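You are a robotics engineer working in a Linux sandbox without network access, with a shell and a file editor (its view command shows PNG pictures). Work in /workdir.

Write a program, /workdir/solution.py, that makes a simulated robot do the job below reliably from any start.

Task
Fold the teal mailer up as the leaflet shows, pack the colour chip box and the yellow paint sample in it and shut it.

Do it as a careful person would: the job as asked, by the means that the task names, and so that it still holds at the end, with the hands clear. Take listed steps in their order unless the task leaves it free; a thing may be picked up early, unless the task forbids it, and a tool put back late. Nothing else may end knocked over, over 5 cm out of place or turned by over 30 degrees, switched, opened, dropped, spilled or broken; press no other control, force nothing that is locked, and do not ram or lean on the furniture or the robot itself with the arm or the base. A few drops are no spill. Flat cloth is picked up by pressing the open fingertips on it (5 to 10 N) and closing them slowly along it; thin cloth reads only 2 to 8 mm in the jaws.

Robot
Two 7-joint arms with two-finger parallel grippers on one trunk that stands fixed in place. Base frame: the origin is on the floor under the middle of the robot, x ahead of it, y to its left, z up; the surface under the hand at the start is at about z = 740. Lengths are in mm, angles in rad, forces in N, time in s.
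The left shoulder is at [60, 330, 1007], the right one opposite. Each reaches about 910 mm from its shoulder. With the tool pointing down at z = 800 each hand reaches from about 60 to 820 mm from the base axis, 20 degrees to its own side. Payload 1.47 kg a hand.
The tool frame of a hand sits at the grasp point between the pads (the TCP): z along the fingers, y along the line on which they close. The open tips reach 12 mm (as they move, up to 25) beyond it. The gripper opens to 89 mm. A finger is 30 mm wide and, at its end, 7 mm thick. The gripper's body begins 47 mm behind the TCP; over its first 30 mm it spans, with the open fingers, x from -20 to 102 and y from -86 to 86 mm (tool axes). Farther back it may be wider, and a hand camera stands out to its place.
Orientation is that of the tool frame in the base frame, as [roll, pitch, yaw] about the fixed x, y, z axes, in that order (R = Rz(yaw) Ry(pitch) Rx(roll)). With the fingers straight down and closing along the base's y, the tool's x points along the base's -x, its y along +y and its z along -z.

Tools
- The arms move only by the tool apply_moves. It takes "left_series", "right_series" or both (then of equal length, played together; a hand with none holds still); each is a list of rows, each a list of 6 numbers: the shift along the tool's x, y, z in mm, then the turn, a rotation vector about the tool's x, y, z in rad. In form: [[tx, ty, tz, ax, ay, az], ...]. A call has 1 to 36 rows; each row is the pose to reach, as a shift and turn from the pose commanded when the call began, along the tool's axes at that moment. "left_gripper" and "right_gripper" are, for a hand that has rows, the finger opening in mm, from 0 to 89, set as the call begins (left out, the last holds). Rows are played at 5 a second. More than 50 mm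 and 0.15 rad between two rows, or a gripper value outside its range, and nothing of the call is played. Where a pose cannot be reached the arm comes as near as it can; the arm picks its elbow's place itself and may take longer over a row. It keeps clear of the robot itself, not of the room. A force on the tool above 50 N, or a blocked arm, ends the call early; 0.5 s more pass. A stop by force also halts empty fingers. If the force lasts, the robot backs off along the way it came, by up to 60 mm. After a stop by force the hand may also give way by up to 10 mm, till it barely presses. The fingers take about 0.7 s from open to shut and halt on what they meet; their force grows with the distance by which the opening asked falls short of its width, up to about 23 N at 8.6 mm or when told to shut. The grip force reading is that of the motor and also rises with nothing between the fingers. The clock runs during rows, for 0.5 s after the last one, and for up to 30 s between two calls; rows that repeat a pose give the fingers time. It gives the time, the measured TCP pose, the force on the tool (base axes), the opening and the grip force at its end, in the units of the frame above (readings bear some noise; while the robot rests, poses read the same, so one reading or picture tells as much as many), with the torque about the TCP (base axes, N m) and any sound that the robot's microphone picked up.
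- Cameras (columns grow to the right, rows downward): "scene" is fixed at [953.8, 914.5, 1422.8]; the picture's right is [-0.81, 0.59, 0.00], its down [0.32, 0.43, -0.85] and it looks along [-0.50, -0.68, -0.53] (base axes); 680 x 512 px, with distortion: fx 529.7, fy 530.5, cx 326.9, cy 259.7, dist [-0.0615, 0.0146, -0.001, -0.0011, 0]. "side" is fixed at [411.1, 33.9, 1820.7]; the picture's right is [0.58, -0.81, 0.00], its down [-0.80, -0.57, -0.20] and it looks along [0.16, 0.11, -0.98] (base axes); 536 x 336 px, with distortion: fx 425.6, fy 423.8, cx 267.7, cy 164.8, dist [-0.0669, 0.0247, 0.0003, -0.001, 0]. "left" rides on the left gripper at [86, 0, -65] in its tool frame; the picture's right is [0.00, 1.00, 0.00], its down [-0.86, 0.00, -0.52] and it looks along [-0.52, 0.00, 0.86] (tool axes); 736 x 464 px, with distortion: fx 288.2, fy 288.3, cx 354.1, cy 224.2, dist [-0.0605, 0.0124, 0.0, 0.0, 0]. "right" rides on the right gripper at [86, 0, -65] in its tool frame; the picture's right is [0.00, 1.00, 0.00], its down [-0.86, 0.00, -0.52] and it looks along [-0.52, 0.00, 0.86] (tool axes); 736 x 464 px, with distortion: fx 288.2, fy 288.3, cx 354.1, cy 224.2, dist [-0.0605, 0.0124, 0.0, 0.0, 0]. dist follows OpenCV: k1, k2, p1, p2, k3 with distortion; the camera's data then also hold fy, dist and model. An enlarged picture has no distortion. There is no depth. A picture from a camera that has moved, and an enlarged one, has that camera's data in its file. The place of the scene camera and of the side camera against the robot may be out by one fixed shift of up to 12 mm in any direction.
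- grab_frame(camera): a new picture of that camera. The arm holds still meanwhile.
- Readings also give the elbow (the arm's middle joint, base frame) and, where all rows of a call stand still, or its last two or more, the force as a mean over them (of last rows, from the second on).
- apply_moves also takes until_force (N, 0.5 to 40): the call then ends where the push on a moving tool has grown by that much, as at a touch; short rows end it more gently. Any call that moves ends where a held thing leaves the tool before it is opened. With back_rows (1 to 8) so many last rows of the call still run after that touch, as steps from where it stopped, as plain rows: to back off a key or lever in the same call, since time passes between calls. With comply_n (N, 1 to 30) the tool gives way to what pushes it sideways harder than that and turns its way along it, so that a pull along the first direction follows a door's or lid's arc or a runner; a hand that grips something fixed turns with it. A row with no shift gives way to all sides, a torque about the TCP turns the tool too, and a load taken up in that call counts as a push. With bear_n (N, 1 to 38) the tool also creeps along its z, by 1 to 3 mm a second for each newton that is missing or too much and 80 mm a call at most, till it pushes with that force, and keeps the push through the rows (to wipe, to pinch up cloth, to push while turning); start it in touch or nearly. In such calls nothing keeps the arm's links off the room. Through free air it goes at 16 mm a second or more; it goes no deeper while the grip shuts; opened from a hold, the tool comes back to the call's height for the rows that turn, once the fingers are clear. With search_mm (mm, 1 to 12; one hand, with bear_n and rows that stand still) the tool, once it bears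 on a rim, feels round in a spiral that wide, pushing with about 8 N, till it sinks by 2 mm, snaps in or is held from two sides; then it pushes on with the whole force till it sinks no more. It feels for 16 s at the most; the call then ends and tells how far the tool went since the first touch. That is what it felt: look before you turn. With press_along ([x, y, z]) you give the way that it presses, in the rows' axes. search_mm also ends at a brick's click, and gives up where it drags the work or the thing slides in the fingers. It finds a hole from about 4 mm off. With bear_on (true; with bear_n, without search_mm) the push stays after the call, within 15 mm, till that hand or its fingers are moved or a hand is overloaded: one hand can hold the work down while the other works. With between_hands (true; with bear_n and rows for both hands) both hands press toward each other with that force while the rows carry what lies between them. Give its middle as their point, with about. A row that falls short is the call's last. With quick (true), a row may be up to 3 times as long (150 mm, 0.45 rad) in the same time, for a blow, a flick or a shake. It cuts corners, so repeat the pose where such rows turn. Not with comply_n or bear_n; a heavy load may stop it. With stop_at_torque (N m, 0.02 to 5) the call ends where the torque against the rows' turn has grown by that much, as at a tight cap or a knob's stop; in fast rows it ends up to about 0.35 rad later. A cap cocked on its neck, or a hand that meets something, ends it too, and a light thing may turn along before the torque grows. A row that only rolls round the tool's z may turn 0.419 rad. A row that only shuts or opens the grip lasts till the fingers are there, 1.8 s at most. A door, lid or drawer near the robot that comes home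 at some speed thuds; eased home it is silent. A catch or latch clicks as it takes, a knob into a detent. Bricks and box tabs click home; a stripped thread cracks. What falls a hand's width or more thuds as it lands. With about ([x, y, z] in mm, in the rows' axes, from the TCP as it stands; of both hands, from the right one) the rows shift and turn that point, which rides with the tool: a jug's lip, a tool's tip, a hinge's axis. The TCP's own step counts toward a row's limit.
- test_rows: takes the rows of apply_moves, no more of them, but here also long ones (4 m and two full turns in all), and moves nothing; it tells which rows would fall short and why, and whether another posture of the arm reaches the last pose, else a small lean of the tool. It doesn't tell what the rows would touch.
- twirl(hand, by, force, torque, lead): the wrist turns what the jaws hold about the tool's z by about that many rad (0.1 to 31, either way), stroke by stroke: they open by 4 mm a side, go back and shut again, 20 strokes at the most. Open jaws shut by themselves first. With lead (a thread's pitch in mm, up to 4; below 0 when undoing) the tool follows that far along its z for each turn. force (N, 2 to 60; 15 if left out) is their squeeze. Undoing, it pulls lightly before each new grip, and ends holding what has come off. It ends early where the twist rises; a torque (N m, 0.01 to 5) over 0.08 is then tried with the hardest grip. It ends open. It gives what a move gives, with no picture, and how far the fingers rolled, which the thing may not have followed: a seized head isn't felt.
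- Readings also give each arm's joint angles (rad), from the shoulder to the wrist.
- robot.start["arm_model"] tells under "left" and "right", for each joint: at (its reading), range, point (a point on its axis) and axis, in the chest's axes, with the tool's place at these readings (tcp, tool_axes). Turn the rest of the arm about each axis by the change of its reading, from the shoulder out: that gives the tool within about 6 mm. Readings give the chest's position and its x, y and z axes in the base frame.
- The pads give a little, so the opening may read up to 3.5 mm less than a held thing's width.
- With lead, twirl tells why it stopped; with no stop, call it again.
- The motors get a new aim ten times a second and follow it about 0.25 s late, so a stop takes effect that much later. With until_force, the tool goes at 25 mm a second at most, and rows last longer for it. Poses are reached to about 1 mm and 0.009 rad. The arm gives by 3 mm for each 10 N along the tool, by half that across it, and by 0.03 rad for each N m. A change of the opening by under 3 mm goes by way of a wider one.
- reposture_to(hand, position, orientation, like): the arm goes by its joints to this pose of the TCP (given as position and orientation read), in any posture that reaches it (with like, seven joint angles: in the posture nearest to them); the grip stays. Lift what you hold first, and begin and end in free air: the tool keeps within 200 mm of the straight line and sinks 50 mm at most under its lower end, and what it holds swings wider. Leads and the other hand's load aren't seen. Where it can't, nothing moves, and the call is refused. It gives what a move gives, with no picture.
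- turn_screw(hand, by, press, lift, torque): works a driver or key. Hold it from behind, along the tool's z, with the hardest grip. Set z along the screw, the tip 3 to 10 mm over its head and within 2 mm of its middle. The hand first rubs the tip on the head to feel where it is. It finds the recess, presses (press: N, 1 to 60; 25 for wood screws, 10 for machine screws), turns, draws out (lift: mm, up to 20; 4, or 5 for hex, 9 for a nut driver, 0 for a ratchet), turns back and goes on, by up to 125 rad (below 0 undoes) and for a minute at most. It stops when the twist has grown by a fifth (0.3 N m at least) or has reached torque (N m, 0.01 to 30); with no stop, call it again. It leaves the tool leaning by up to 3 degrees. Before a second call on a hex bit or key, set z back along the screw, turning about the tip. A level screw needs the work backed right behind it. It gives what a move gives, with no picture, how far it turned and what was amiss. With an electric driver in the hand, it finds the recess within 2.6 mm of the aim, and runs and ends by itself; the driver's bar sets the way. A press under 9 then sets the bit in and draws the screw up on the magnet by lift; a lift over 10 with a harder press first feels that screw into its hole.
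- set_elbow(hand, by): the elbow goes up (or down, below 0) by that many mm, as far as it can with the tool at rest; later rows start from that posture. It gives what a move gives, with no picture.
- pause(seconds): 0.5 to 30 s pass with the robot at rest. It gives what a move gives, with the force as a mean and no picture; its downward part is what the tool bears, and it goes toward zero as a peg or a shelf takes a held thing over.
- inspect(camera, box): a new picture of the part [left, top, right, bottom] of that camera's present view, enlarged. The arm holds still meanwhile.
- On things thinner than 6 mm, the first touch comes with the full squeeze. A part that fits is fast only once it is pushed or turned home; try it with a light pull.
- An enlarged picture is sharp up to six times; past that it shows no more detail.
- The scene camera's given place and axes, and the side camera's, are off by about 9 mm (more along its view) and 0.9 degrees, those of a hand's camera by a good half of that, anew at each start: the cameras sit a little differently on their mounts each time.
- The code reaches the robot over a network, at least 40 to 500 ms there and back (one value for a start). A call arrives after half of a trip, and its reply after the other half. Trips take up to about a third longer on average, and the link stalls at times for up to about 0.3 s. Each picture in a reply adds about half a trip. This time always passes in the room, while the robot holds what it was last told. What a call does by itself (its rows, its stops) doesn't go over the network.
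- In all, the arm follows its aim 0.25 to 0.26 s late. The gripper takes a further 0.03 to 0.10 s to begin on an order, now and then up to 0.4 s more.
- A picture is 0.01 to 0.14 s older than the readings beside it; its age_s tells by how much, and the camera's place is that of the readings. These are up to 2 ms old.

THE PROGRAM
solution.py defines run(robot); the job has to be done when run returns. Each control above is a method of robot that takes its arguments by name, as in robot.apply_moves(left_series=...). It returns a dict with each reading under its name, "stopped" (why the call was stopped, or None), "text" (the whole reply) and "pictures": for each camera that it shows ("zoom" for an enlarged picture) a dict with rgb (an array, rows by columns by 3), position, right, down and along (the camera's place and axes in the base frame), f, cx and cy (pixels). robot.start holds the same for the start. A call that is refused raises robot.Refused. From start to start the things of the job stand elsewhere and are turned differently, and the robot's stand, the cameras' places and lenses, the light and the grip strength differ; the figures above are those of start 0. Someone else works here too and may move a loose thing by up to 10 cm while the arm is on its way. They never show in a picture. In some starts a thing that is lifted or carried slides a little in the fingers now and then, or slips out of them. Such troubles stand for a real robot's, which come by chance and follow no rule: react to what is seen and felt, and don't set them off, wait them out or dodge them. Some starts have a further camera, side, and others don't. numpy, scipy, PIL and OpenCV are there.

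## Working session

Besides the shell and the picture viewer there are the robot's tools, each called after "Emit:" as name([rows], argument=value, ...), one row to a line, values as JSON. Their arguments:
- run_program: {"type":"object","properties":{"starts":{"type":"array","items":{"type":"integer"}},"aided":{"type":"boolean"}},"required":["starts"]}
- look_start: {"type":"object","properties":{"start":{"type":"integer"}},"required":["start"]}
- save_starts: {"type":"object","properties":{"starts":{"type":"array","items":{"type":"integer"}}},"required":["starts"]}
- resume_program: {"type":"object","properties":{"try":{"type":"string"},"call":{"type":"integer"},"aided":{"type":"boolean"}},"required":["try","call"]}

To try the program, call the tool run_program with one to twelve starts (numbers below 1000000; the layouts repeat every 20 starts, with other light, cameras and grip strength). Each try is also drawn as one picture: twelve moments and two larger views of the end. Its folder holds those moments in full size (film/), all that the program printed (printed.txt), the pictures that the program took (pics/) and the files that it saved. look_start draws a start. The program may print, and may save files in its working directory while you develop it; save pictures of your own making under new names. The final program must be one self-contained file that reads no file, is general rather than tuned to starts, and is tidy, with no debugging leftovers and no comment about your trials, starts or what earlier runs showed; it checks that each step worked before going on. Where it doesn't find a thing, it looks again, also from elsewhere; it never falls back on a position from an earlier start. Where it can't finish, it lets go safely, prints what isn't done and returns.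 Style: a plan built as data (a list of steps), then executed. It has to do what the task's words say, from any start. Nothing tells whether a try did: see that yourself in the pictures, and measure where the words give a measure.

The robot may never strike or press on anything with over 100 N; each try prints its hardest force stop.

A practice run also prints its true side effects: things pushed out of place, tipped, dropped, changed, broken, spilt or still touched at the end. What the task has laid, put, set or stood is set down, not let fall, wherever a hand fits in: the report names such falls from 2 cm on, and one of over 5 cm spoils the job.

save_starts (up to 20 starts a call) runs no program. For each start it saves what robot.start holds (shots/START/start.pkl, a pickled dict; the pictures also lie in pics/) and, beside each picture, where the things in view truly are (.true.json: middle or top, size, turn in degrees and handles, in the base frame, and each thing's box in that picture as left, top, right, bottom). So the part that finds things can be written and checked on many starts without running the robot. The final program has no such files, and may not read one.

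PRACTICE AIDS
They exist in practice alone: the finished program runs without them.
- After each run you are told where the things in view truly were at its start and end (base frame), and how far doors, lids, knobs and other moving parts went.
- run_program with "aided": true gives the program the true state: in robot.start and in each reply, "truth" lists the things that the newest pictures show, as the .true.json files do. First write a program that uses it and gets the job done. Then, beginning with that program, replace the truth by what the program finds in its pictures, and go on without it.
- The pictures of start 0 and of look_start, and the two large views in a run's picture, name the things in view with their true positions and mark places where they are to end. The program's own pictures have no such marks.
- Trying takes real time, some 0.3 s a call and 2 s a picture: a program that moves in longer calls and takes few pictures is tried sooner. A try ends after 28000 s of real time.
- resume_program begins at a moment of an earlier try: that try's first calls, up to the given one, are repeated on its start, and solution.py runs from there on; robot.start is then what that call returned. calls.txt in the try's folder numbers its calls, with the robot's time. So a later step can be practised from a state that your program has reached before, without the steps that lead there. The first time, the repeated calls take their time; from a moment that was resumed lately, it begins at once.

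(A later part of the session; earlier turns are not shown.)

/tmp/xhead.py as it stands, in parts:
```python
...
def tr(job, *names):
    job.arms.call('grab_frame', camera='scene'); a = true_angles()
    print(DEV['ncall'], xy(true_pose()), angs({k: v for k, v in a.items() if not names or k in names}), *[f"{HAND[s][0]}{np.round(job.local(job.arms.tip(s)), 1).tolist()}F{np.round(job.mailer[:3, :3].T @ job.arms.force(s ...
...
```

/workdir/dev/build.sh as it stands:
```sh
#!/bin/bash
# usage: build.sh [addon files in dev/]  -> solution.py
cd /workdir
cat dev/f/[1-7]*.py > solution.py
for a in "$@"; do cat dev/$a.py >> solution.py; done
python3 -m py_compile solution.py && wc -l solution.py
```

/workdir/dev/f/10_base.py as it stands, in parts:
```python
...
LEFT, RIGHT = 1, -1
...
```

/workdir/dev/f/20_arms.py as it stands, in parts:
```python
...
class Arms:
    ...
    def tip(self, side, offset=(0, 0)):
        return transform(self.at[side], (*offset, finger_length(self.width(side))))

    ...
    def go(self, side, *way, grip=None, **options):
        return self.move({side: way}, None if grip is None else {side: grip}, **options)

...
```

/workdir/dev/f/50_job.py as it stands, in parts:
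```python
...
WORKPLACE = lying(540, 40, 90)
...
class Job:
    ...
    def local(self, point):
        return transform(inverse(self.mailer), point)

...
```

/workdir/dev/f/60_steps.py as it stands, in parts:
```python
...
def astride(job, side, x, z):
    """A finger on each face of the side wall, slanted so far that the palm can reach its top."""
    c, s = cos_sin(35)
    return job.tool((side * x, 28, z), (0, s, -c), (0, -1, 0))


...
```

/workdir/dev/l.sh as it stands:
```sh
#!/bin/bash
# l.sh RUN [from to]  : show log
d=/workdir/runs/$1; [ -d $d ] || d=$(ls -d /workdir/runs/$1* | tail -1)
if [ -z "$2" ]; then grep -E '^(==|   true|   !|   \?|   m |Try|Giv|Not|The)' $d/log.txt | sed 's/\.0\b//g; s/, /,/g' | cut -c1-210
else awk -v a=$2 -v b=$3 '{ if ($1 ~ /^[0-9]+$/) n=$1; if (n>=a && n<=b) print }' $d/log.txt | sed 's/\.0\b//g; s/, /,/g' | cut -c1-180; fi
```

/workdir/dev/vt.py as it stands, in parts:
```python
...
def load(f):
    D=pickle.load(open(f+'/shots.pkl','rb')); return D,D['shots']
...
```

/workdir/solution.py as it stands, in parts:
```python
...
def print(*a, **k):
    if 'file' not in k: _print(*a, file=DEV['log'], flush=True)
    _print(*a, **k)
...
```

```bash
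cd /workdir; dev/l.sh 066_start149 155 182 | cut -c1-200; echo; dev/l.sh 066_start157 200 232 | cut -c1-200
```

```text
  155 fly<hold_front_wall R[-124.3,-47.7,133.7] F[1,0.4,-0.7] w39.8 q6=1.1 E-311
  156 fly<hold_front_wall R[-64,-60.5,88.4] F[0.4,0.1,1.2] w39.8 q6=0.9 E-264
  157 hold_front_wall<fold_ears R[-38.5,-54.2,31.2] F[-0.4,-0.2,0.2] w39.8 q6=0.8 E-246
  158 take<hold_front_wall R[-38.4,-54.2,30.6] F[0.1,-0.1,-0] w2.8 q6=0.8 E-246
  159 hold_front_wall<fold_ears R[-38.4,-50.9,31] F[-0.1,-0.2,0.3] w2.8 q6=0.6 E-246
   ? 160 hold_front_wall left share 0.79 moved(2.4,2.5,-0.1) seen err(1.6,2,-0.1) believed err(-0.8,-0.4,-0) cpu 0.4
  161 square_back_wall<fold_ears L[103.1,105.3,93.5] F[-0.6,0.6,0] w0.4 q6=1 E-248
  162 square_back_wall<fold_ears L[101.8,49.9,94.9] F[0.4,2.3,1.3] w0.4 q6=0.9 R[-38.5,-51.8,30.6] F[-0.1,-2.5,0.3] w3.2 q6=0.6 E-247
  163 square_back_wall<fold_ears L[102.1,82.6,94.7] F[-0.7,0.4,-0.4] w0.4 q6=1 E-246
  164 square_back_wall<fold_ears L[164.2,0.8,93.6] F[0.4,-0.2,-0.3] w0.4 q6=1 E-246
  165 sweep_flap<fold_ears L[119.2,109.6,20.3] F[-0.5,1.5,-0.7] w0.4 q6=0.8 E-246
  166 sweep_flap<fold_ears L[48.4,28.2,20.4] F[-0.1,0.1,0.3] w0.4 q6=0.7 E-246
  167 sweep_flap<fold_ears L[157.6,5.4,45.9] F[-0.4,0.1,0.1] w0.4 q6=0.9 E-246
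  168 sweep_flap<fold_ears L[117.8,-89.5,20.2] F[0.3,-0.3,-0.2] w0.4 q6=0.8 E-246
  169 sweep_flap<fold_ears L[48.3,-25.7,19.7] F[-0.5,1,0.1] w0.4 q6=0.6 E-246
  170 sweep_flap<fold_ears L[157.4,-2.7,45.3] F[0.1,-0.1,-0.1] w0.4 q6=0.9 E-246
  171 fold_ears L[165.1,0.2,59.7] F[-0.4,-0.6,0] w0.4 q6=0.9 E-246
  172 let_go<release_front_wall R[-37.9,-50.9,30.6] F[-0,0.1,0.1] w30 q6=0.6 E-250
  173 release_front_wall<fold_ears R[-67.1,-50.9,92.8] F[0.4,-0.1,0.3] w30 q6=0.7 E-267
  174 fly<stand_by L[191.9,-23.4,150.2] F[0,-0.4,-0.5] w0.4 q6=1.3 R[-126.8,-43,133.1] F[0.3,-1.2,-0.3] w0 q6=1 E-310
   elbow left [ 228.  431. 1232.] [ 230.  408. 1239.]  [ 0.3  0.8 -0.8] time_s: 320.3 left_position: [565.9,246.7,906.1] left_orientation: [2.342,0.169,-0.169
  176 fly<stand_by R[-188,-35.6,149.5] F[-0.7,-0.5,-0.3] w0 q6=1.3 E-353
   m share 0.78 err(-1.4,2.4,-0) cpu 2.7 
== fold in the left ears call 180 t=323 cpu=26 E-353 clicks 0 M(527.6,38.7,88.2) FW=85 BW=76 Lfe=82 Lbe=82 Rfe=89 Rbe=81 | (641.9,360.8,-2.6) (550,-355.3,2.6)
   true M(530,40,88.2) Lfe=86 Lbe=83 Rfe=86 FW=84 Rbe=81 BW=76 | (642,361,179) (550,-355,180)
  181 fly<hold_front_wall R[-126,-48.6,133.1] F[0.2,0.2,0.9] w40.1 q6=1.1 E-309
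  182 fly<hold_front_wall R[-63,-58.6,85.2] F[0.2,0.3,-0.3] w40.1 q6=0.9 E-264

  200 hold_front_wall<roll_side_wall R[-37.5,-54.2,31.4] F[-0.3,0.5,0.6] w39.9 q6=0.7 E-258
  201 take<hold_front_wall R[-37.3,-54.2,31] F[0.1,0.2,0.1] w2.5 q6=0.8 E-258
  202 hold_front_wall<roll_side_wall R[-36.7,-50.6,30.9] F[-0.6,0.4,1] w2.5 q6=0.6 E-258
   ? 203 hold_front_wall left share 0.75 moved(1.3,3,-0.3) seen err(1.4,1.6,-0.3) believed err(0.1,-1.4,-0) cpu 0.5
  204 square_back_wall<roll_side_wall L[102.5,104.8,95.1] F[-0.4,-0.1,-0.7] w0 q6=1.1 E-256
  205 square_back_wall<roll_side_wall L[102.1,50.5,95.9] F[0.3,3,1.7] w0 q6=1.1 E-259
  206 square_back_wall<roll_side_wall L[101.8,81.9,94.8] F[0.7,0.6,-0.1] w0 q6=1.1 E-256
  207 square_back_wall<roll_side_wall L[164.8,0.2,95.7] F[-0.7,-0.6,-0.1] w0 q6=1.2 E-260
  208 raise_flat_side_wall<roll_side_wall L[250.6,-8.9,52.9] F[-0.1,0.1,0.6] w54 q6=1.4 E-258
  209 raise_flat_side_wall<roll_side_wall R[-50.7,-50.8,44.9] F[0.8,-0.4,1.1] w3 q6=0.6 E-318
  210 raise_flat_side_wall<roll_side_wall L[187.3,-8.3,36.2] F[-0.2,-0,0.3] w54 q6=1.2 E-318
  211 raise_flat_side_wall<roll_side_wall R[-37.9,-55.1,41.3] F[-3.9,0.7,13.6] w2.9 q6=0.6 E-260
  212 raise_flat_side_wall<roll_side_wall L[108.9,-8.1,83.9] F[0.2,0.2,0.3] w54 q6=1 R[-37.6,-55.2,41.3] F[-4.3,1.7,12.6] w2.9 q6=0.6 E-260
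   ? 213 raise_flat_side_wall left share 0.52 moved(1.7,-0.8,-0.1) seen err(0.7,2.8,-0.3) believed err(-1,3.6,-0.2) cpu 0.7
  214 raise_flat_side_wall<roll_side_wall L[67.5,-8.6,67] F[-1,0.3,0] w54 q6=0.8 R[-37.6,-55.2,41.2] F[-2.5,2.2,12.9] w2.9 q6=0.6 E-260
  215 close_side_wall<roll_side_wall L[62.3,-8,50] F[-0.3,-0.1,0.2] w54 q6=0.7 R[-37.5,-55.2,41.2] F[-3.2,1.3,13.1] w2.9 q6=0.6 E-259
  216 close_side_wall<roll_side_wall L[63.4,-7.6,42.9] F[0.2,0.5,0.2] w53 q6=0.7 R[-37.3,-55.2,41] F[-3.6,1.3,11] w2.9 q6=0.6 E-259
  217 close_side_wall<roll_side_wall L[65.5,-8.2,36.3] F[-0.8,0.3,1.1] w48.4 q6=0.7 R[-37.2,-55.2,41] F[-2.3,0.6,13.5] w2.9 q6=0.6 E-259
  218 close_side_wall<roll_side_wall L[67.9,-8.1,32.5] F[-0.5,-0.1,-0.2] w43.1 q6=0.7 R[-37.3,-55.2,41] F[-3,0.9,13] w2.9 q6=0.6 E-259
  219 close_side_wall<roll_side_wall L[70.1,-7.6,28.7] F[0.8,0.1,0.5] w37.3 q6=0.7 R[-37.3,-55.2,41] F[-2.2,1.4,12.7] w2.9 q6=0.6 E-259
  220 close_side_wall<roll_side_wall L[70.6,-8,18.9] F[0,-0.4,-0.5] w34.4 q6=0.7 R[-37.2,-55.2,41] F[-1.8,0.7,12.4] w2.9 q6=0.6 E-259
  221 close_side_wall<roll_side_wall L[71.7,26.9,28.4] F[-0.8,0.1,0] w34.4 q6=1.6 R[-37.2,-55.1,40.9] F[-2.5,1.6,12.7] w2.9 q6=0.6 E-259
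  222 close_side_wall<roll_side_wall L[74.7,28.4,27.6] F[0.4,-0.1,-0.1] w24.7 q6=1.6 R[-37.1,-55.2,40.9] F[-2,1,12.8] w2.9 q6=0.6 E-259
  223 close_side_wall<roll_side_wall L[77.5,28.8,27.6] F[0,0.2,-0.1] w16.2 q6=1.6 R[-37.1,-55.2,40.9] F[-2,0.9,12.1] w2.9 q6=0.6 E-259
  224 close_side_wall<roll_side_wall L[79.5,28.2,27.9] F[0.1,-0.2,0] w6.7 q6=1.6 R[-37.1,-55.2,40.9] F[-1.7,0.8,12.4] w2.9 q6=0.6 E-259
  225 seat_side_wall<roll_side_wall L[79.5,28.9,17.5] F[0.6,0.1,-0.2] w6.7 q6=1.5 R[-37,-55.2,40.9] F[-1.9,0.8,12.8] w2.9 q6=0.6 E-259
  226 seat_side_wall<roll_side_wall L[78.9,28.3,14.6] F[1,1.6,3.1] w6.7 q6=1.5 R[-37,-55.2,40.9] F[-1.7,0.7,12] w2.9 q6=0.6 E-259
  227 seat_side_wall<roll_side_wall L[79.1,27.5,13.6] F[1.8,4.8,8.7] w6.7 q6=1.5 R[-37,-55.4,40.8] F[-1.1,-0,11.8] w2.9 q6=0.6 E-259
  228 seat_side_wall<roll_side_wall L[78.8,26.6,12.8] F[2,6.6,12.6] w6.7 q6=1.5 R[-37,-55.4,40.8] F[-1,-0.5,11.4] w2.9 q6=0.6 E-259
  229 seat_side_wall<roll_side_wall L[78.6,26.4,12.4] F[2.1,5.7,14.4] w6.7 q6=1.5 R[-37,-55.4,40.8] F[-1.5,-0.4,11.6] w2.9 q6=0.6 E-259
  230 seat_side_wall<roll_side_wall L[78.6,26,11.8] F[3,7.4,18.3] w6.7 q6=1.5 R[-37.1,-55.4,40.8] F[-1.3,-0.2,11.2] w2.9 q6=0.6 E-259
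  231 seat_side_wall<roll_side_wall L[79,29.4,15.7] F[-0.2,-0.6,0.1] w15.9 q6=1.5 R[-37.1,-55.3,40.8] F[-1,1.8,12.1] w2.9 q6=0.6 E-259
  232 seat_side_wall<roll_side_wall L[147.4,-19.6,129.4] F[-1,0.5,0.6] w30 q6=0.9 R[-37,-55.4,40.8] F[-2.4,1.1,14] w2.9 q6=0.6 E-259
```

```bash
cd /workdir; dev/l.sh 066_start158 170 197 | cut -c1-200; echo; dev/l.sh 066_start154 160 192 | cut -c1-200
```

```text
  170 raise_flat_side_wall<roll_side_wall L[185.5,-7.3,36.3] F[-0.2,-0.9,-0.5] w53.7 q6=1.2 E-298
  171 raise_flat_side_wall<roll_side_wall R[-38.1,-51.4,32.8] F[0.1,-1.3,0.2] w2.8 q6=0.6 E-247
  172 raise_flat_side_wall<roll_side_wall L[109.5,-8.7,84.4] F[1.1,0.6,-0.4] w53.7 q6=1 E-247
   ? 173 raise_flat_side_wall left share 0.61 moved(-0.7,2.2,-0.5) seen err(-1.8,1.3,-0.4) believed err(-1.2,-0.9,0.1) cpu 0.5
  174 raise_flat_side_wall<roll_side_wall L[67.4,-8.5,69.7] F[1.3,1,0.6] w54.3 q6=0.7 E-242
  175 close_side_wall<roll_side_wall L[61.7,-8.2,52.7] F[0.6,-0.5,1.1] w54.3 q6=0.7 E-242
  176 close_side_wall<roll_side_wall L[63.1,-7.4,43.3] F[-0,-1.5,2.1] w53.3 q6=0.6 E-242
  177 close_side_wall<roll_side_wall L[64.9,-7.9,37.7] F[-0.6,0.9,1.9] w48.4 q6=0.6 E-242
  178 close_side_wall<roll_side_wall L[67.5,-7.5,32.8] F[-1.5,0.9,1.4] w42.8 q6=0.6 E-244
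  179 close_side_wall<roll_side_wall L[69.8,-7.7,28.9] F[-0.2,-0.3,2] w36 q6=0.7 E-244
  180 close_side_wall<roll_side_wall L[69.5,-7.4,19.7] F[-0.3,-0.4,1] w34.4 q6=0.7 E-244
  181 close_side_wall<roll_side_wall L[69.7,28.6,28.8] F[-0.6,-0.9,1.5] w34.4 q6=1.6 E-246
  182 close_side_wall<roll_side_wall L[73.9,29,27.9] F[1,0.1,0.8] w23.8 q6=1.6 E-246
  183 close_side_wall<roll_side_wall L[75.9,29.3,28.1] F[0.5,0.7,1.7] w20.8 q6=1.5 E-246
  184 close_side_wall<roll_side_wall L[77.7,29,28] F[1,1.3,2.5] w16.7 q6=1.5 E-245
Trying to roll in the left side wall: the rolled wall is not square between the fingers.
  185 let_go<clear_hands L[77.7,28.8,27.9] F[-0.3,0.4,0.6] w18.2 q6=1.5 E-245
   ! 186 stopped in row 4 (left hand): the held thing left the tool; the commanded pose is now the measured one
  186 clear_hands L[77.5,14.6,60.7] F[0.2,-1.3,1.5] w17.1 q6=1.6 E-247
  187 clear_hands L[79.7,-4.4,86.3] F[-0.4,0,-0.2] w16.5 q6=1.8 E-247
  188 let_go<clear_hands R[-39.6,-53.6,34] F[-0,0,0.2] w14.7 q6=0.6 E-247
  189 clear_hands R[-65.9,-53.4,100.3] F[-0,-0.9,-0.8] w14.7 q6=0.8 E-268
  190 fly<stand_by R[-127.7,-39.1,242.1] F[-0.2,-0.3,-0.1] w0.1 q6=1.3 E-310
  191 fly<stand_by R[-190,-30.4,149.2] F[-0.2,0.4,0.3] w0.1 q6=1.3 E-335
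  192 fly<stand_by L[191.1,-26.8,150] F[-0.1,0.1,0.7] w0.2 q6=1.5 E-335
   m share 0.73 err(-1.3,1.5,0.1) cpu 3.2 Lbe-15 Lh1+49 Lh2-22 Lh3-36
== roll in the left side wall call 196 t=367 cpu=30 E-335 clicks 0 M(529.5,36.8,88.3) FW=84 BW=82 Lfe=90 Lbe=90 Lh1=90 Lh2=90 Lh3=90 Rfe=88 Rbe=87 Rh1=5 | (638.3,360.8,1.9) (646.8,
   true M(531,38,88.2) BW=82 Lbe=84 Rbe=83 Lh1=50 Rh1=5 Lh2=57 Lh3=48 Lfe=86 FW=80 Rfe=83 | (641,360,180) (633,-284,77)
  197 fly<hold_front_wall L[128.1,-41.4,131.7] F[-0.5,0.1,-0.5] w40.2 q6=1.3 E-335

  160 hold_front_wall<roll_side_wall R[-37.7,-55.5,31.9] F[-0.5,0.2,0.3] w40.4 q6=0.9 E-244
  161 take<hold_front_wall R[-37.7,-55.5,31.1] F[0.1,-0.2,-0] w2.9 q6=0.9 E-244
  162 hold_front_wall<roll_side_wall R[-37.8,-51.7,31.6] F[-0.1,-0.6,0.8] w2.9 q6=0.6 E-247
   ? 163 hold_front_wall left share 0.72 moved(2.9,1.4,0.1) seen err(4.2,1.5,0.1) believed err(1.3,0.2,0) cpu 0.4
  164 square_back_wall<roll_side_wall L[102.3,106.7,94.6] F[-0.5,0.4,0.6] w0.3 q6=1.1 E-247
  165 square_back_wall<roll_side_wall L[102.6,50.7,94.8] F[0,2.6,1.6] w0.3 q6=1.1 E-244
  166 square_back_wall<roll_side_wall L[103.1,82.4,95.5] F[0,0.1,0.1] w0.3 q6=1.1 E-243
  167 square_back_wall<roll_side_wall L[165.5,-0.1,93.7] F[-0.6,0,-0.2] w0.3 q6=1.2 E-248
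  168 raise_flat_side_wall<roll_side_wall L[251.4,-7.7,51.9] F[0.1,-0.4,0.7] w54 q6=1.3 E-244
  169 raise_flat_side_wall<roll_side_wall R[-51.1,-51.7,46.5] F[0.4,0.2,1] w3 q6=0.7 E-303
  170 raise_flat_side_wall<roll_side_wall L[187,-7.6,36.1] F[0.4,0.5,1.1] w54 q6=1.2 E-302
  171 raise_flat_side_wall<roll_side_wall R[-37.6,-51.1,31.4] F[-0.4,-0.3,1.2] w3 q6=0.6 E-252
  172 raise_flat_side_wall<roll_side_wall L[109.9,-8,83.7] F[0.7,-0.4,0.6] w54 q6=1 E-252
   ? 173 raise_flat_side_wall left share 0.61 moved(1.7,2.2,-0.3) seen err(3,1.3,-0.3) believed err(1.3,-0.8,0) cpu 0.5
  174 raise_flat_side_wall<roll_side_wall L[67.7,-7.9,67.4] F[0.6,0.1,1.5] w54.4 q6=0.8 E-252
  175 close_side_wall<roll_side_wall L[62,-8,51] F[0.1,-1.4,1] w54.4 q6=0.7 E-252
  176 close_side_wall<roll_side_wall L[64.3,-7.3,43.8] F[-1.6,-1,2.1] w54.2 q6=0.7 R[-36.9,-51.1,31.2] F[2.5,0.8,1.1] w3 q6=0.6 E-252
  177 close_side_wall<roll_side_wall L[65.2,-7.9,37.3] F[-0.3,-0.3,2.1] w48.7 q6=0.7 E-252
  178 close_side_wall<roll_side_wall L[67.7,-7.7,32.9] F[-0.3,0.7,0.6] w42.9 q6=0.7 E-252
  179 close_side_wall<roll_side_wall L[70.7,-7.7,28.7] F[-1.9,1.7,1.5] w37.1 q6=0.7 R[-36.9,-51.2,31.2] F[2.1,1.1,1.1] w3 q6=0.6 E-252
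  180 close_side_wall<roll_side_wall L[71.1,-7.8,19.4] F[-1.6,0.3,-0.1] w34.6 q6=0.7 R[-37.1,-51.4,31.2] F[2.7,-0.2,1.2] w3 q6=0.6 E-252
  181 close_side_wall<roll_side_wall L[71.7,27.3,28.3] F[-1.2,-1.2,1.5] w34.6 q6=1.6 R[-37.2,-51.1,31.2] F[0.6,1.8,3.5] w3 q6=0.6 E-252
  182 close_side_wall<roll_side_wall L[74.8,28.3,26.8] F[-2.4,0.4,0.6] w24.6 q6=1.6 E-252
  183 close_side_wall<roll_side_wall L[77,28.8,27.7] F[-3.4,0.2,0.3] w18.7 q6=1.6 R[-35.9,-50.7,31.3] F[3.2,0.3,0.6] w3.2 q6=0.6 E-252
  184 close_side_wall<roll_side_wall L[79.7,28.8,28] F[-1.9,-0.1,0.5] w9.5 q6=1.6 E-252
   ! 185 heard: click
  185 seat_side_wall<roll_side_wall L[79.2,27.7,21.7] F[-0.6,-0.2,6.8] w9.5 q6=1.6 E-252
  186 seat_side_wall<roll_side_wall L[79.2,27.3,19.2] F[-0.1,2.6,11.7] w9.5 q6=1.5 E-252
  187 seat_side_wall<roll_side_wall L[79.1,27,18] F[0.9,5.2,15.4] w9.5 q6=1.5 E-252
  188 seat_side_wall<roll_side_wall L[79.1,26.3,17.1] F[2.1,8.2,20.2] w9.5 q6=1.5 E-247
  189 seat_side_wall<roll_side_wall L[79.8,27.3,18.6] F[-0.4,-0.7,4.3] w16.1 q6=1.5 E-248
  190 seat_side_wall<roll_side_wall L[150.3,-20.4,128.1] F[-0.2,0,0.8] w30.2 q6=0.9 E-248
  191 let_go<release_front_wall R[-37.2,-51.5,31.1] F[-0.1,-0.2,-0] w30.1 q6=0.6 E-248
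  192 release_front_wall<roll_side_wall R[-65.5,-50.6,94.4] F[0.2,0.1,-0.6] w30.1 q6=0.8 E-267
```

```bash
cd /workdir; dev/l.sh 066_start149 181 221 | cut -c1-190; dev/l.sh 066_start157 232 246 | cut -c1-220;  dev/l.sh 066_start157 190 200 | cut -c1-220; ls runs/066_start157 runs/066_start157/pics | head -40; cat dev/sheet.py
```

```text
  181 fly<hold_front_wall R[-126,-48.6,133.1] F[0.2,0.2,0.9] w40.1 q6=1.1 E-309
  182 fly<hold_front_wall R[-63,-58.6,85.2] F[0.2,0.3,-0.3] w40.1 q6=0.9 E-264
  183 hold_front_wall<roll_side_wall R[-38.5,-54.9,31] F[0.2,-0.1,0.2] w40.1 q6=0.7 E-244
  184 take<hold_front_wall R[-38.3,-54.8,30.5] F[-0,0.1,0.1] w2.7 q6=0.7 E-246
  185 hold_front_wall<roll_side_wall R[-38.9,-51.8,31.1] F[0.1,0.3,0.7] w2.7 q6=0.6 E-250
  186 carry_mailer<hold_front_wall R[-35.2,-65.7,30.9] F[-0.9,-0.1,0.6] w2.7 q6=0.7 E-245
   ? 187 hold_front_wall left share 0.76 moved(2.7,1.4,-0.5) seen err(1.7,1.4,-0.5) believed err(-1,0,0) cpu 0.4
  188 square_back_wall<roll_side_wall L[102.1,104.7,95.2] F[-1.4,0.1,-0.3] w0.4 q6=1 E-245
  189 square_back_wall<roll_side_wall L[102.4,49.9,95.2] F[-0,2.3,0.6] w0.4 q6=0.9 R[-39.1,-52.6,30.5] F[-0.7,-2.6,-0.1] w3.1 q6=0.6 E-247
  190 square_back_wall<roll_side_wall L[102.8,82.7,95.1] F[-0.6,0.6,-0.1] w0.4 q6=0.9 E-244
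  191 square_back_wall<roll_side_wall L[165.2,0.5,93.9] F[-0.1,-0.1,-0.8] w0.4 q6=1 E-244
  192 raise_flat_side_wall<roll_side_wall L[251.1,-6.8,52.5] F[-0.4,0.2,0.6] w53.8 q6=1.1 E-244
  193 raise_flat_side_wall<roll_side_wall R[-51.5,-51.2,45.2] F[-0.9,-0.2,0.9] w2.9 q6=0.7 E-301
  194 raise_flat_side_wall<roll_side_wall L[187.1,-8.2,35.8] F[-0,0.9,-0.3] w53.8 q6=0.9 E-301
  195 raise_flat_side_wall<roll_side_wall R[-38.2,-52.5,31.7] F[-0.3,-0.1,1.6] w2.9 q6=0.7 E-246
  196 raise_flat_side_wall<roll_side_wall L[109,-7.2,83.6] F[0.9,0.6,-0.2] w53.8 q6=0.8 E-248
   ? 197 raise_flat_side_wall left share 0.61 moved(0.9,1.8,-0.5) seen err(-1.1,2.8,-0.5) believed err(-2,1,0) cpu 0.6
  198 raise_flat_side_wall<roll_side_wall L[67.4,-7.9,67.9] F[2.4,0.3,0.5] w53.8 q6=0.6 E-248
  199 close_side_wall<roll_side_wall L[62.2,-7.4,50.1] F[-0.2,-0.8,1.7] w53.9 q6=0.5 E-248
  200 close_side_wall<roll_side_wall L[63.9,-7.2,42.4] F[0.3,-0.3,2.5] w53.9 q6=0.5 E-248
  201 close_side_wall<roll_side_wall L[65.5,-7.7,36.3] F[-0.5,-0,1.3] w48.3 q6=0.6 E-248
  202 close_side_wall<roll_side_wall L[67.6,-7.8,32.3] F[-1.2,0.4,1.5] w42.6 q6=0.6 R[-37.9,-52.2,31.2] F[2.1,0.4,-1.6] w2.9 q6=0.7 E-248
  203 close_side_wall<roll_side_wall L[69.9,-7.1,28] F[-0.3,-0.2,1.4] w37.9 q6=0.7 E-248
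  204 close_side_wall<roll_side_wall L[70.8,-6.8,18.2] F[-0.9,0.4,2.3] w34 q6=0.7 R[-38.2,-52.3,31.2] F[0.2,0.6,-2.5] w2.9 q6=0.7 E-248
  205 close_side_wall<roll_side_wall L[71.8,28.5,28] F[-0.7,-0.6,1.7] w34 q6=1.6 E-248
  206 close_side_wall<roll_side_wall L[74.9,28.9,27.1] F[-0.5,0,0.5] w24.5 q6=1.6 E-248
  207 close_side_wall<roll_side_wall L[77.4,28.8,27.5] F[-0,0.8,0.9] w20.2 q6=1.6 E-248
  208 close_side_wall<roll_side_wall L[79,29.3,27.1] F[0.1,0.3,2.1] w15.7 q6=1.6 E-248
Trying to roll in the left side wall: the rolled wall is not square between the fingers.
  209 let_go<clear_hands L[79.3,29.5,27.5] F[0.2,-0.1,0.2] w15.3 q6=1.6 E-248
  210 clear_hands L[78.3,-4.8,88.5] F[-0.1,-0.1,0.1] w15.3 q6=1.8 E-248
  211 let_go<clear_hands R[-37.5,-52.1,30.8] F[-0.2,-0.1,-0] w15 q6=0.6 E-248
  212 clear_hands R[-62.2,-51.8,96.9] F[0.4,1,-0.1] w15 q6=0.8 E-263
  213 fly<stand_by R[-126,-35.5,240.2] F[0.6,-0.1,0.5] w0 q6=1.3 E-307
  214 fly<stand_by R[-189.3,-18.4,149.9] F[-0.3,0.3,-0.1] w0 q6=1.3 E-338
  215 fly<stand_by L[188,-19.1,150.8] F[-0.1,0.4,0.7] w0 q6=1.2 E-338
   elbow left [ 223.  531. 1158.] [ 229.  415. 1234.]  [ 0.3  0.2 -0.8] time_s: 387.5 left_position: [565.4,244.9,906.6] left_orientation: [2.339,0.171,-0.178
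   m share 0.73 err(-1.2,2.5,-0.3) cpu 3.4 Lfe-12 Lbe-22 Lh2-27 Lh3-100 Rfe+7
== roll in the left side wall call 220 t=388 cpu=32 E-338 clicks 0 M(538.5,40.8,89.7) FW=90 BW=84 Lfe=90 Lbe=90 Lh1=90 Lh2=90 Lh3=90 Rfe=93 Rbe=81 Rh1=5 | (641.8,360.6,-1.7) (550,-
   true M(541,42,90) Lh3=106 Lh2=70 Lh1=90 Lfe=90 Lbe=89 Rfe=86 Rh1=5 FW=90 Rbe=80 BW=83 | (642,361,179) (550,-355,180)
  221 fly<hold_front_wall L[125.6,-35.6,134.7] F[1.1,-0.2,-0.5] w40.1 q6=1 E-338
  232 seat_side_wall<roll_side_wall L[147.4,-19.6,129.4] F[-1,0.5,0.6] w30 q6=0.9 R[-37,-55.4,40.8] F[-2.4,1.1,14] w2.9 q6=0.6 E-259
  233 let_go<release_front_wall R[-37.1,-55.2,40.6] F[-0,-0.1,-0.1] w30.3 q6=0.6 E-261
  234 release_front_wall<roll_side_wall R[-67.1,-50.6,94.2] F[-0.1,-0.7,-0.1] w30.3 q6=0.7 E-275
  235 fly<stand_by L[192.7,-26.9,149.7] F[0.7,-0.5,0.7] w0 q6=1.5 R[-126.4,-41.3,133.6] F[1.5,-0.5,0.6] w0 q6=1 E-318
  236 fly<stand_by R[-187.2,-31.7,149.5] F[-0.9,-0.4,-0.7] w0 q6=1.3 E-363
   m share 0.73 err(-0.1,1.4,0.2) cpu 3.1 Lfe+7 Lbe+6 Lh2+90 Lh3+90
   m share 0.73 err(0,1.5,0.3) cpu 2.4 Lfe+11 Lh1-5 Lh2+89 Lh3+90
== roll in the left side wall call 244 t=441 cpu=37 E-363 clicks 0 M(532.5,40,89.6) FW=88 BW=82 Lfe=97 Lbe=86 Lh1=-5 Lh2=90 Lh3=90 Rfe=81 Rbe=82 Rh2=5 | (646.2,358.8,-0.5) (570.6,-
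   true M(534,40,89.3) Rbe=83 Rfe=86 BW=81 Lfe=85 FW=84 Lbe=84 | (648,360,0) (574,-355,0)
  245 fly<hold_front_wall R[-126.8,-41.2,134.1] F[-0.1,-0.5,0.1] w40 q6=1 E-317
  246 fly<hold_front_wall R[-63.3,-55,85.1] F[-0.5,0.7,0.2] w40 q6=0.8 E-270
  190 let_go<release_front_wall R[-37.5,-51.4,30.8] F[-0,0.1,0.1] w30.2 q6=0.6 E-257
  191 release_front_wall<fold_ears R[-67.2,-50.8,94.8] F[-0.2,0.7,0.4] w30.2 q6=0.7 E-277
  192 fly<stand_by L[193.1,-24.8,149] F[1.2,-0.2,0.7] w0 q6=1.5 R[-127.2,-40.4,134.2] F[0.2,0,0.2] w0 q6=1 E-319
  193 fly<stand_by R[-188.4,-29.5,149.8] F[0.1,-0.6,-0.5] w0 q6=1.3 E-365
   m share 0.80 err(1,1.7,0) cpu 2.8 Lfe+9
== fold in the left ears call 197 t=367 cpu=29 E-365 clicks 0 M(530.4,38.1,89.3) FW=84 BW=75 Lfe=95 Lbe=86 Rfe=82 Rbe=82 Rh2=4 | (646.8,359,1.2) (570.6,-357.1,0.2)
   true M(532,37,89.3) Rbe=83 Rfe=86 BW=75 Lfe=85 FW=84 Lbe=84 | (648,360,0) (574,-355,0)
  198 fly<hold_front_wall R[-125.6,-46.1,134.1] F[-0.3,-0.2,0.5] w39.9 q6=1.1 E-322
  199 fly<hold_front_wall R[-63.8,-60.4,86.5] F[-0.5,-0,0] w39.9 q6=0.9 E-272
  200 hold_front_wall<roll_side_wall R[-37.5,-54.2,31.4] F[-0.3,0.5,0.6] w39.9 q6=0.7 E-258
runs/066_start157:
calls.txt
drift.txt
film
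film.png
log.txt
pics
printed.txt
shots.pkl
solution.py
state_117.pkl
state_14.pkl
state_149.pkl
state_172.pkl
state_197.pkl
state_244.pkl
state_284.pkl
state_320.pkl
state_33.pkl
state_341.pkl
state_350.pkl
state_370.pkl
state_389.pkl
state_407.pkl
state_429.pkl
state_462.pkl
state_68.pkl

runs/066_start157/pics:
000_left.json
000_left.png
000_right.json
000_right.png
000_scene.json
000_scene.png
000_side.json
000_side.png
006_left.json
006_left.png
007_right.json
import sys,glob
from PIL import Image, ImageDraw
import os
# usage: sheet.py run|last pattern cols width [idx...]
run=sys.argv[1]
if run=='last': run=sorted(glob.glob('/workdir/runs/*'),key=os.path.getmtime)[-1]
else: run=glob.glob('/workdir/runs/'+run+'*')[0]
pat=sys.argv[2]; cols=int(sys.argv[3]); w=int(sys.argv[4])
fs=sorted(glob.glob(run+'/pics/*'+pat+'*.png')) if pat!='film' else sorted(glob.glob(run+'/film/*.png'))
if len(sys.argv)>5: fs=[fs[int(i)] for i in sys.argv[5:]]
ims=[Image.open(f).convert('RGB') for f in fs]
h=max(int(i.height*w/i.width) for i in ims)
rows=(len(ims)+cols-1)//cols
W=Image.new('RGB',(cols*w,rows*h))
for k,(i,f) in enumerate(zip(ims,fs)):
    j=i.resize((w,int(i.height*w/i.width)),Image.LANCZOS); ImageDraw.Draw(j).text((4,4),f'{k}:'+os.path.basename(f)[:-4],fill=(255,255,0))
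    W.paste(j,((k%cols)*w,(k//cols)*h))
W.save('/workdir/v/a.jpg',quality=90); print(run,len(fs),W.size)
```

```bash
cd /workdir; dev/l.sh 066_start158 156 170 | cut -c1-170; cp solution.py /tmp/sol_066.py; python3 - <<'E'
import pickle,numpy as np
for r,n in (('158',157),('149',180)):
    s=pickle.load(open(f'/workdir/runs/066_start{r}/state_{n}.pkl','rb')); print(s['mailer'][:3,3], np.degrees(np.arctan2(s['mailer'][1,0],s['mailer'][0,0])))
E
grep -nE "^ *(20[4-8]) " runs/066_start149/calls.txt | cut -c1-200
for r in runs/0{59,61,66}_*; do echo -n "$(basename $r) "; grep -E "close_side_wall" $r/log.txt | grep -E "[LR]\[-?7[5-9]\.[0-9], 2[6-9]" | sed -E 's/.*<roll_side_wall//' | python3 -c "
import sys,re
o=[]
for l in sys.stdin:
    for m in re.finditer(r'([LR])\[(-?7\d\.\d), (\S+), (\S+)\] F\[(.*?)\] w([\d.]+)',l):
        if float(m[6])<23: o.append(m[1]+m[6])
print(*o)"; done
```

```text
  158 fly<hold_front_wall R[-126,-46.7,133.5] F[0.6,0.2,0.2] w39.9 q6=1.1 E-310
  159 fly<hold_front_wall R[-64.8,-63.6,84.4] F[-0.2,-0.7,0.1] w39.9 q6=1 E-256
  160 hold_front_wall<roll_side_wall R[-37.9,-56.6,31.6] F[0.4,0.2,0.2] w39.9 q6=0.9 E-247
  161 take<hold_front_wall R[-38,-56.6,31] F[-0.1,-0.1,0] w2.8 q6=0.9 E-247
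  162 hold_front_wall<roll_side_wall R[-37.2,-50.8,31.8] F[1.3,-0.3,-0.3] w2.8 q6=0.6 E-244
   ? 163 hold_front_wall left share 0.78 moved(1.7,2.1,-0.2) seen err(0.5,1.2,-0.1) believed err(-1.2,-0.9,0.1) cpu 0.7
  164 square_back_wall<roll_side_wall L[100.1,105.7,96.9] F[-1,-1,0.2] w0 q6=1.1 E-244
  165 square_back_wall<roll_side_wall L[101.4,49.7,96.3] F[-0.8,2.2,1.2] w0 q6=1.1 E-245
  166 square_back_wall<roll_side_wall L[100.9,81.4,95.6] F[-0.1,-0.2,-0.2] w0 q6=1.1 E-245
  167 square_back_wall<roll_side_wall L[163.4,-0.5,95.6] F[-0,-0.3,0.7] w0 q6=1.2 E-245
  168 raise_flat_side_wall<roll_side_wall L[248.3,-10.2,55.1] F[-0.1,-0.1,0.2] w53.7 q6=1.3 E-245
  169 raise_flat_side_wall<roll_side_wall R[-50.2,-51.4,45.8] F[-0.1,-0.3,0.7] w2.8 q6=0.7 E-298
  170 raise_flat_side_wall<roll_side_wall L[185.5,-7.3,36.3] F[-0.2,-0.9,-0.5] w53.7 q6=1.2 E-298
[531.88317727  37.8189098  740.        ] 90.08064354304031
[527.55966413  38.65458577 740.        ] 88.17035614450758
204:204 365.6 s apply_moves
205:205 367.2 s apply_moves
206:206 368.4 s apply_moves
207:207 370.1 s apply_moves
208:208 371.2 s apply_moves
059_start104 L19.0 L9.0 R17.9 R9.5
059_start105 L19.4 R19.5 R9.8
059_start106 L18.8 L9.5 R20.1 R9.6
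059_start109 L19.3 L9.8 R20.2
059_start112 L20.1 R19.1 R9.5
059_start114 L18.7 L9.5 R19.3
059_start115 L19.6 L9.1 R9.4
059_start116 R18.9 R9.2
059_start117 L17.3 L9.1 R18.3 R9.6
059_start118 L18.1 R18.3 R9.8
059_start119 L18.6 L9.5 R9.2
061_start120 L19.9 R20.1
061_start121 L20.4 R20.8 R9.4
061_start122 
061_start123 L19.9
061_start125 L19.0 R19.0
061_start127 L19.5 R20.2 R9.6
061_start128 L20.7 R20.3
061_start130 L19.9 L9.9 R19.6 R9.5
061_start131 L18.3 L9.7 R19.3
061_start133 L20.5 R20.4
061_start140 L20.9 R20.8 R9.7
061_start143 L18.0 L9.8 R19.0 R9.3
066_start122 L19.5 L9.8 R19.9 R9.6
066_start142 L18.7 L9.5 R19.5 R9.4
066_start144 L18.8 L9.7 R19.4 R9.8
066_start145 L19.3 L9.3 R20.0
066_start146 L18.9 L9.5 R18.2
066_start149 L20.2 L15.7 R19.2 R9.8
066_start152 L19.7 L9.5 R19.3 R9.5
066_start154 L18.7 L9.5 R19.7
066_start155 L17.2 L9.1 R18.1
066_start156 L19.8 L9.7 R19.5 R9.5
066_start157 L16.2 L6.7 L19.8 L10.5 R19.7
066_start158 L20.8 L16.7
```

```bash
cd /workdir; dev/x.sh runs/066_start158/state_157.pkl log <<'EOF'
side = LEFT
if abs(arms.tip(LEFT)[0] - 511) < 4.5: job.mailer = WORKPLACE
print(job.local(arms.tip(LEFT)), job.mailer[:3, 3])
N = ('left outer wall', 'left wall top', 'left inner wall', 'back wall', 'left back ear', 'left front ear')
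arms.holding.add(RIGHT)
tr(job, *N)
for x, width in ((78, 16), (79.5, 7)):
    arms.go(side, astride(job, side, x, 28), grip=width, dwell=2); tr(job, *N)
arms.go(side, dwell=5); tr(job, *N)
for k in range(3):
    if arms.width(side) < 11.5: break
    arms.go(side, grip=arms.width(side) + 4, dwell=1); tr(job, *N)
    arms.go(side, grip=7, dwell=3); tr(job, *N)
EOF
```

```text
1756 solution.py
```

Emit:
resume_program(try="066_start158", call=182, aided=true)

```text
start 158: the program ran to its end; ended at 354 s after 11 calls; force stops 0; side effects: sample box front is still touched; sample box right side is still touched; sample box right inner is still touched; picture: runs/067_start158/film.png
truly, at the start (base frame, mm): teal mailer middle [608.0, -1.0, 741.0], turned 49.0 degrees; colour chip box middle [633.0, -284.0, 748.0], turned 77.0 degrees; teal mailer inside top [605.0, 2.0, 743.0], turned 49.0 degrees; yellow paint sample middle [592.0, 329.0, 750.0], turned 91.0 degrees; teal mailer tuck flap middle [430.0, 155.0, 741.0], turned to -0.0 degrees (shut 90.0, open 0.0); teal mailer lid middle [487.0, 105.0, 741.0], turned to -0.0 degrees (shut 90.0, open 0.0); teal mailer right lid wing middle [549.0, 176.0, 741.0], turned to 0.0 degrees (shut 90.0, open 0.0); teal mailer left lid wing middle [425.0, 35.0, 741.0], turned to 0.0 degrees (shut 90.0, open 0.0); teal mailer back wall middle [547.0, 53.0, 741.0], turned to -0.0 degrees (shut 90.0, open 0.0); teal mailer right back ear middle [616.0, 129.0, 741.0], turned to 0.0 degrees (shut 90.0, open 0.0); teal mailer left back ear middle [480.0, -25.0, 741.0], turned to 0.0 degrees (shut 90.0, open 0.0); teal mailer right outer wall middle [682.0, 84.0, 741.0], turned to -0.0 degrees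 (shut 90.0, open 0.0); teal mailer left outer wall middle [533.0, -85.0, 741.0], turned to -0.0 degrees (shut 90.0, open 0.0); teal mailer right wall top middle [704.0, 109.0, 741.0], turned to -0.0 degrees (shut 90.0, open 0.0); teal mailer left wall top middle [511.0, -110.0, 741.0], turned to -0.0 degrees (shut 90.0, open 0.0); teal mailer right inner wall middle [725.0, 133.0, 741.0], turned to -0.0 degrees (shut 90.0, open 0.0)
truly, at the end (base frame, mm): teal mailer middle [533.0, 38.0, 742.0], turned 90.0 degrees; colour chip box middle [633.0, -284.0, 748.0], turned 77.0 degrees; teal mailer inside top [529.0, 38.0, 744.0], turned 90.0 degrees; yellow paint sample middle [641.0, 360.0, 750.0], turned -180.0 degrees; teal mailer right wall top middle [532.0, 118.0, 802.0], turned to 80.4 degrees (shut 90.0, open 0.0); teal mailer right inner wall middle [532.0, 115.0, 773.0], turned to 99.9 degrees (shut 90.0, open 0.0); teal mailer right outer wall middle [532.0, 121.0, 772.0], turned to 89.7 degrees (shut 90.0, open 0.0); teal mailer right back ear middle [501.0, 118.0, 772.0], turned to 89.4 degrees (shut 90.0, open 0.0); teal mailer left front ear middle [562.0, -44.0, 771.0], turned to 85.7 degrees (shut 90.0, open 0.0); teal mailer right front ear middle [561.0, 118.0, 770.0], turned to 89.5 degrees (shut 90.0, open 0.0); teal mailer front wall middle [584.0, 38.0, 772.0], turned to 89.6 degrees (shut 90.0, open 0.0); teal mailer right lid wing middle [472.0, 131.0, 850.0], turned to 1.4 degrees (shut 90.0, open 0.0); teal mailer back wall middle [479.0, 37.0, 771.0], turned to 85.3 degrees (shut 90.0, open 0.0); teal mailer left outer wall middle [534.0, -75.0, 745.0], turned to 5.0 degrees (shut 90.0, open 0.0); teal mailer left back ear middle [500.0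, -51.0, 772.0], turned to 68.6 degrees (shut 90.0, open 0.0); teal mailer lid middle [472.0, 38.0, 850.0], turned to 0.4 degrees (shut 90.0, open 0.0)
truly, parts that move: teal mailer tuck flap turns from 90 (shut) to 0 (open) degrees: -0 at the start, -0.1 to 2.8 on the way, 1.2 at the end; teal mailer lid turns from 90 (shut) to 0 (open) degrees: -0 at the start, -0.1 to 8.5 on the way, 0.4 at the end; teal mailer right lid wing turns from 90 (shut) to 0 (open) degrees: 0 at the start, 0 to 9.7 on the way, 1.4 at the end; teal mailer left lid wing turns from 90 (shut) to 0 (open) degrees: 0 at the start, 0 to 0.1 on the way, 0.1 at the end; teal mailer back wall turns from 90 (shut) to 0 (open) degrees: -0 at the start, -0 to 152.2 on the way, 85.3 at the end; teal mailer right back ear turns from 90 (shut) to 0 (open) degrees: 0 at the start, -38.5 to 162.9 on the way, 89.4 at the end; teal mailer left back ear turns from 90 (shut) to 0 (open) degrees: 0 at the start, -38.5 to 153.2 on the way, 68.6 at the end; teal mailer right outer wall turns from 90 (shut) to 0 (open) degrees: -0 at the start, -0 to 90.4 on the way, 89.7 at the end
[74.23387235 29.96249422 29.20690498] [531.88317727  37.8189098  740.        ]
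1 (532.0,40.0,90.0) Lh2=96 Lh3=62 Lbe=90 Lh1=90 Lfe=90 BW=85 l[74.2, 30.0, 29.2]F[0.9, -1.0, 1.1]w24.7 r[-38.7, -51.7, 32.7]F[-1.0, 0.6, -0.1]w2.7
3 (532.0,39.0,90.5) Lh2=86 Lh3=78 Lbe=89 Lh1=89 Lfe=89 BW=85 l[75.9, 30.0, 28.9]F[1.8, 2.2, 4.4]w20.6 r[-38.9, -52.1, 32.1]F[-2.1, -0.9, -1.6]w3.4
5 (533.0,39.0,90.5) Lh2=80 Lh3=88 Lbe=90 Lh1=90 Lfe=90 BW=85 l[77.2, 29.4, 29.0]F[1.2, 1.5, 4.1]w18.6 r[-38.5, -52.5, 32.1]F[-2.0, -1.6, -1.5]w3.4
7 (533.0,39.0,90.5) Lh2=78 Lh3=90 Lbe=90 Lh1=90 Lfe=90 BW=85 l[77.5, 29.4, 29.0]F[1.4, 1.2, 4.3]w18.0 r[-38.5, -52.5, 32.1]F[-2.0, -1.9, -1.4]w3.4
9 (532.0,40.0,90.0) Lh2=79 Lh3=100 Lbe=89 Lh1=90 Lfe=89 BW=85 l[78.1, 29.5, 28.8]F[1.0, 0.2, 0.4]w22.5 r[-38.0, -52.0, 32.6]F[-0.8, -0.4, 0.1]w2.7
11 (533.0,38.0,90.5) Lh2=80 Lh3=100 Lbe=89 Lh1=90 Lfe=90 BW=85 l[79.7, 29.1, 28.5]F[2.3, -0.1, 0.0]w9.8 r[-40.5, -52.7, 32.3]F[-2.0, -0.2, -0.0]w3.3
```

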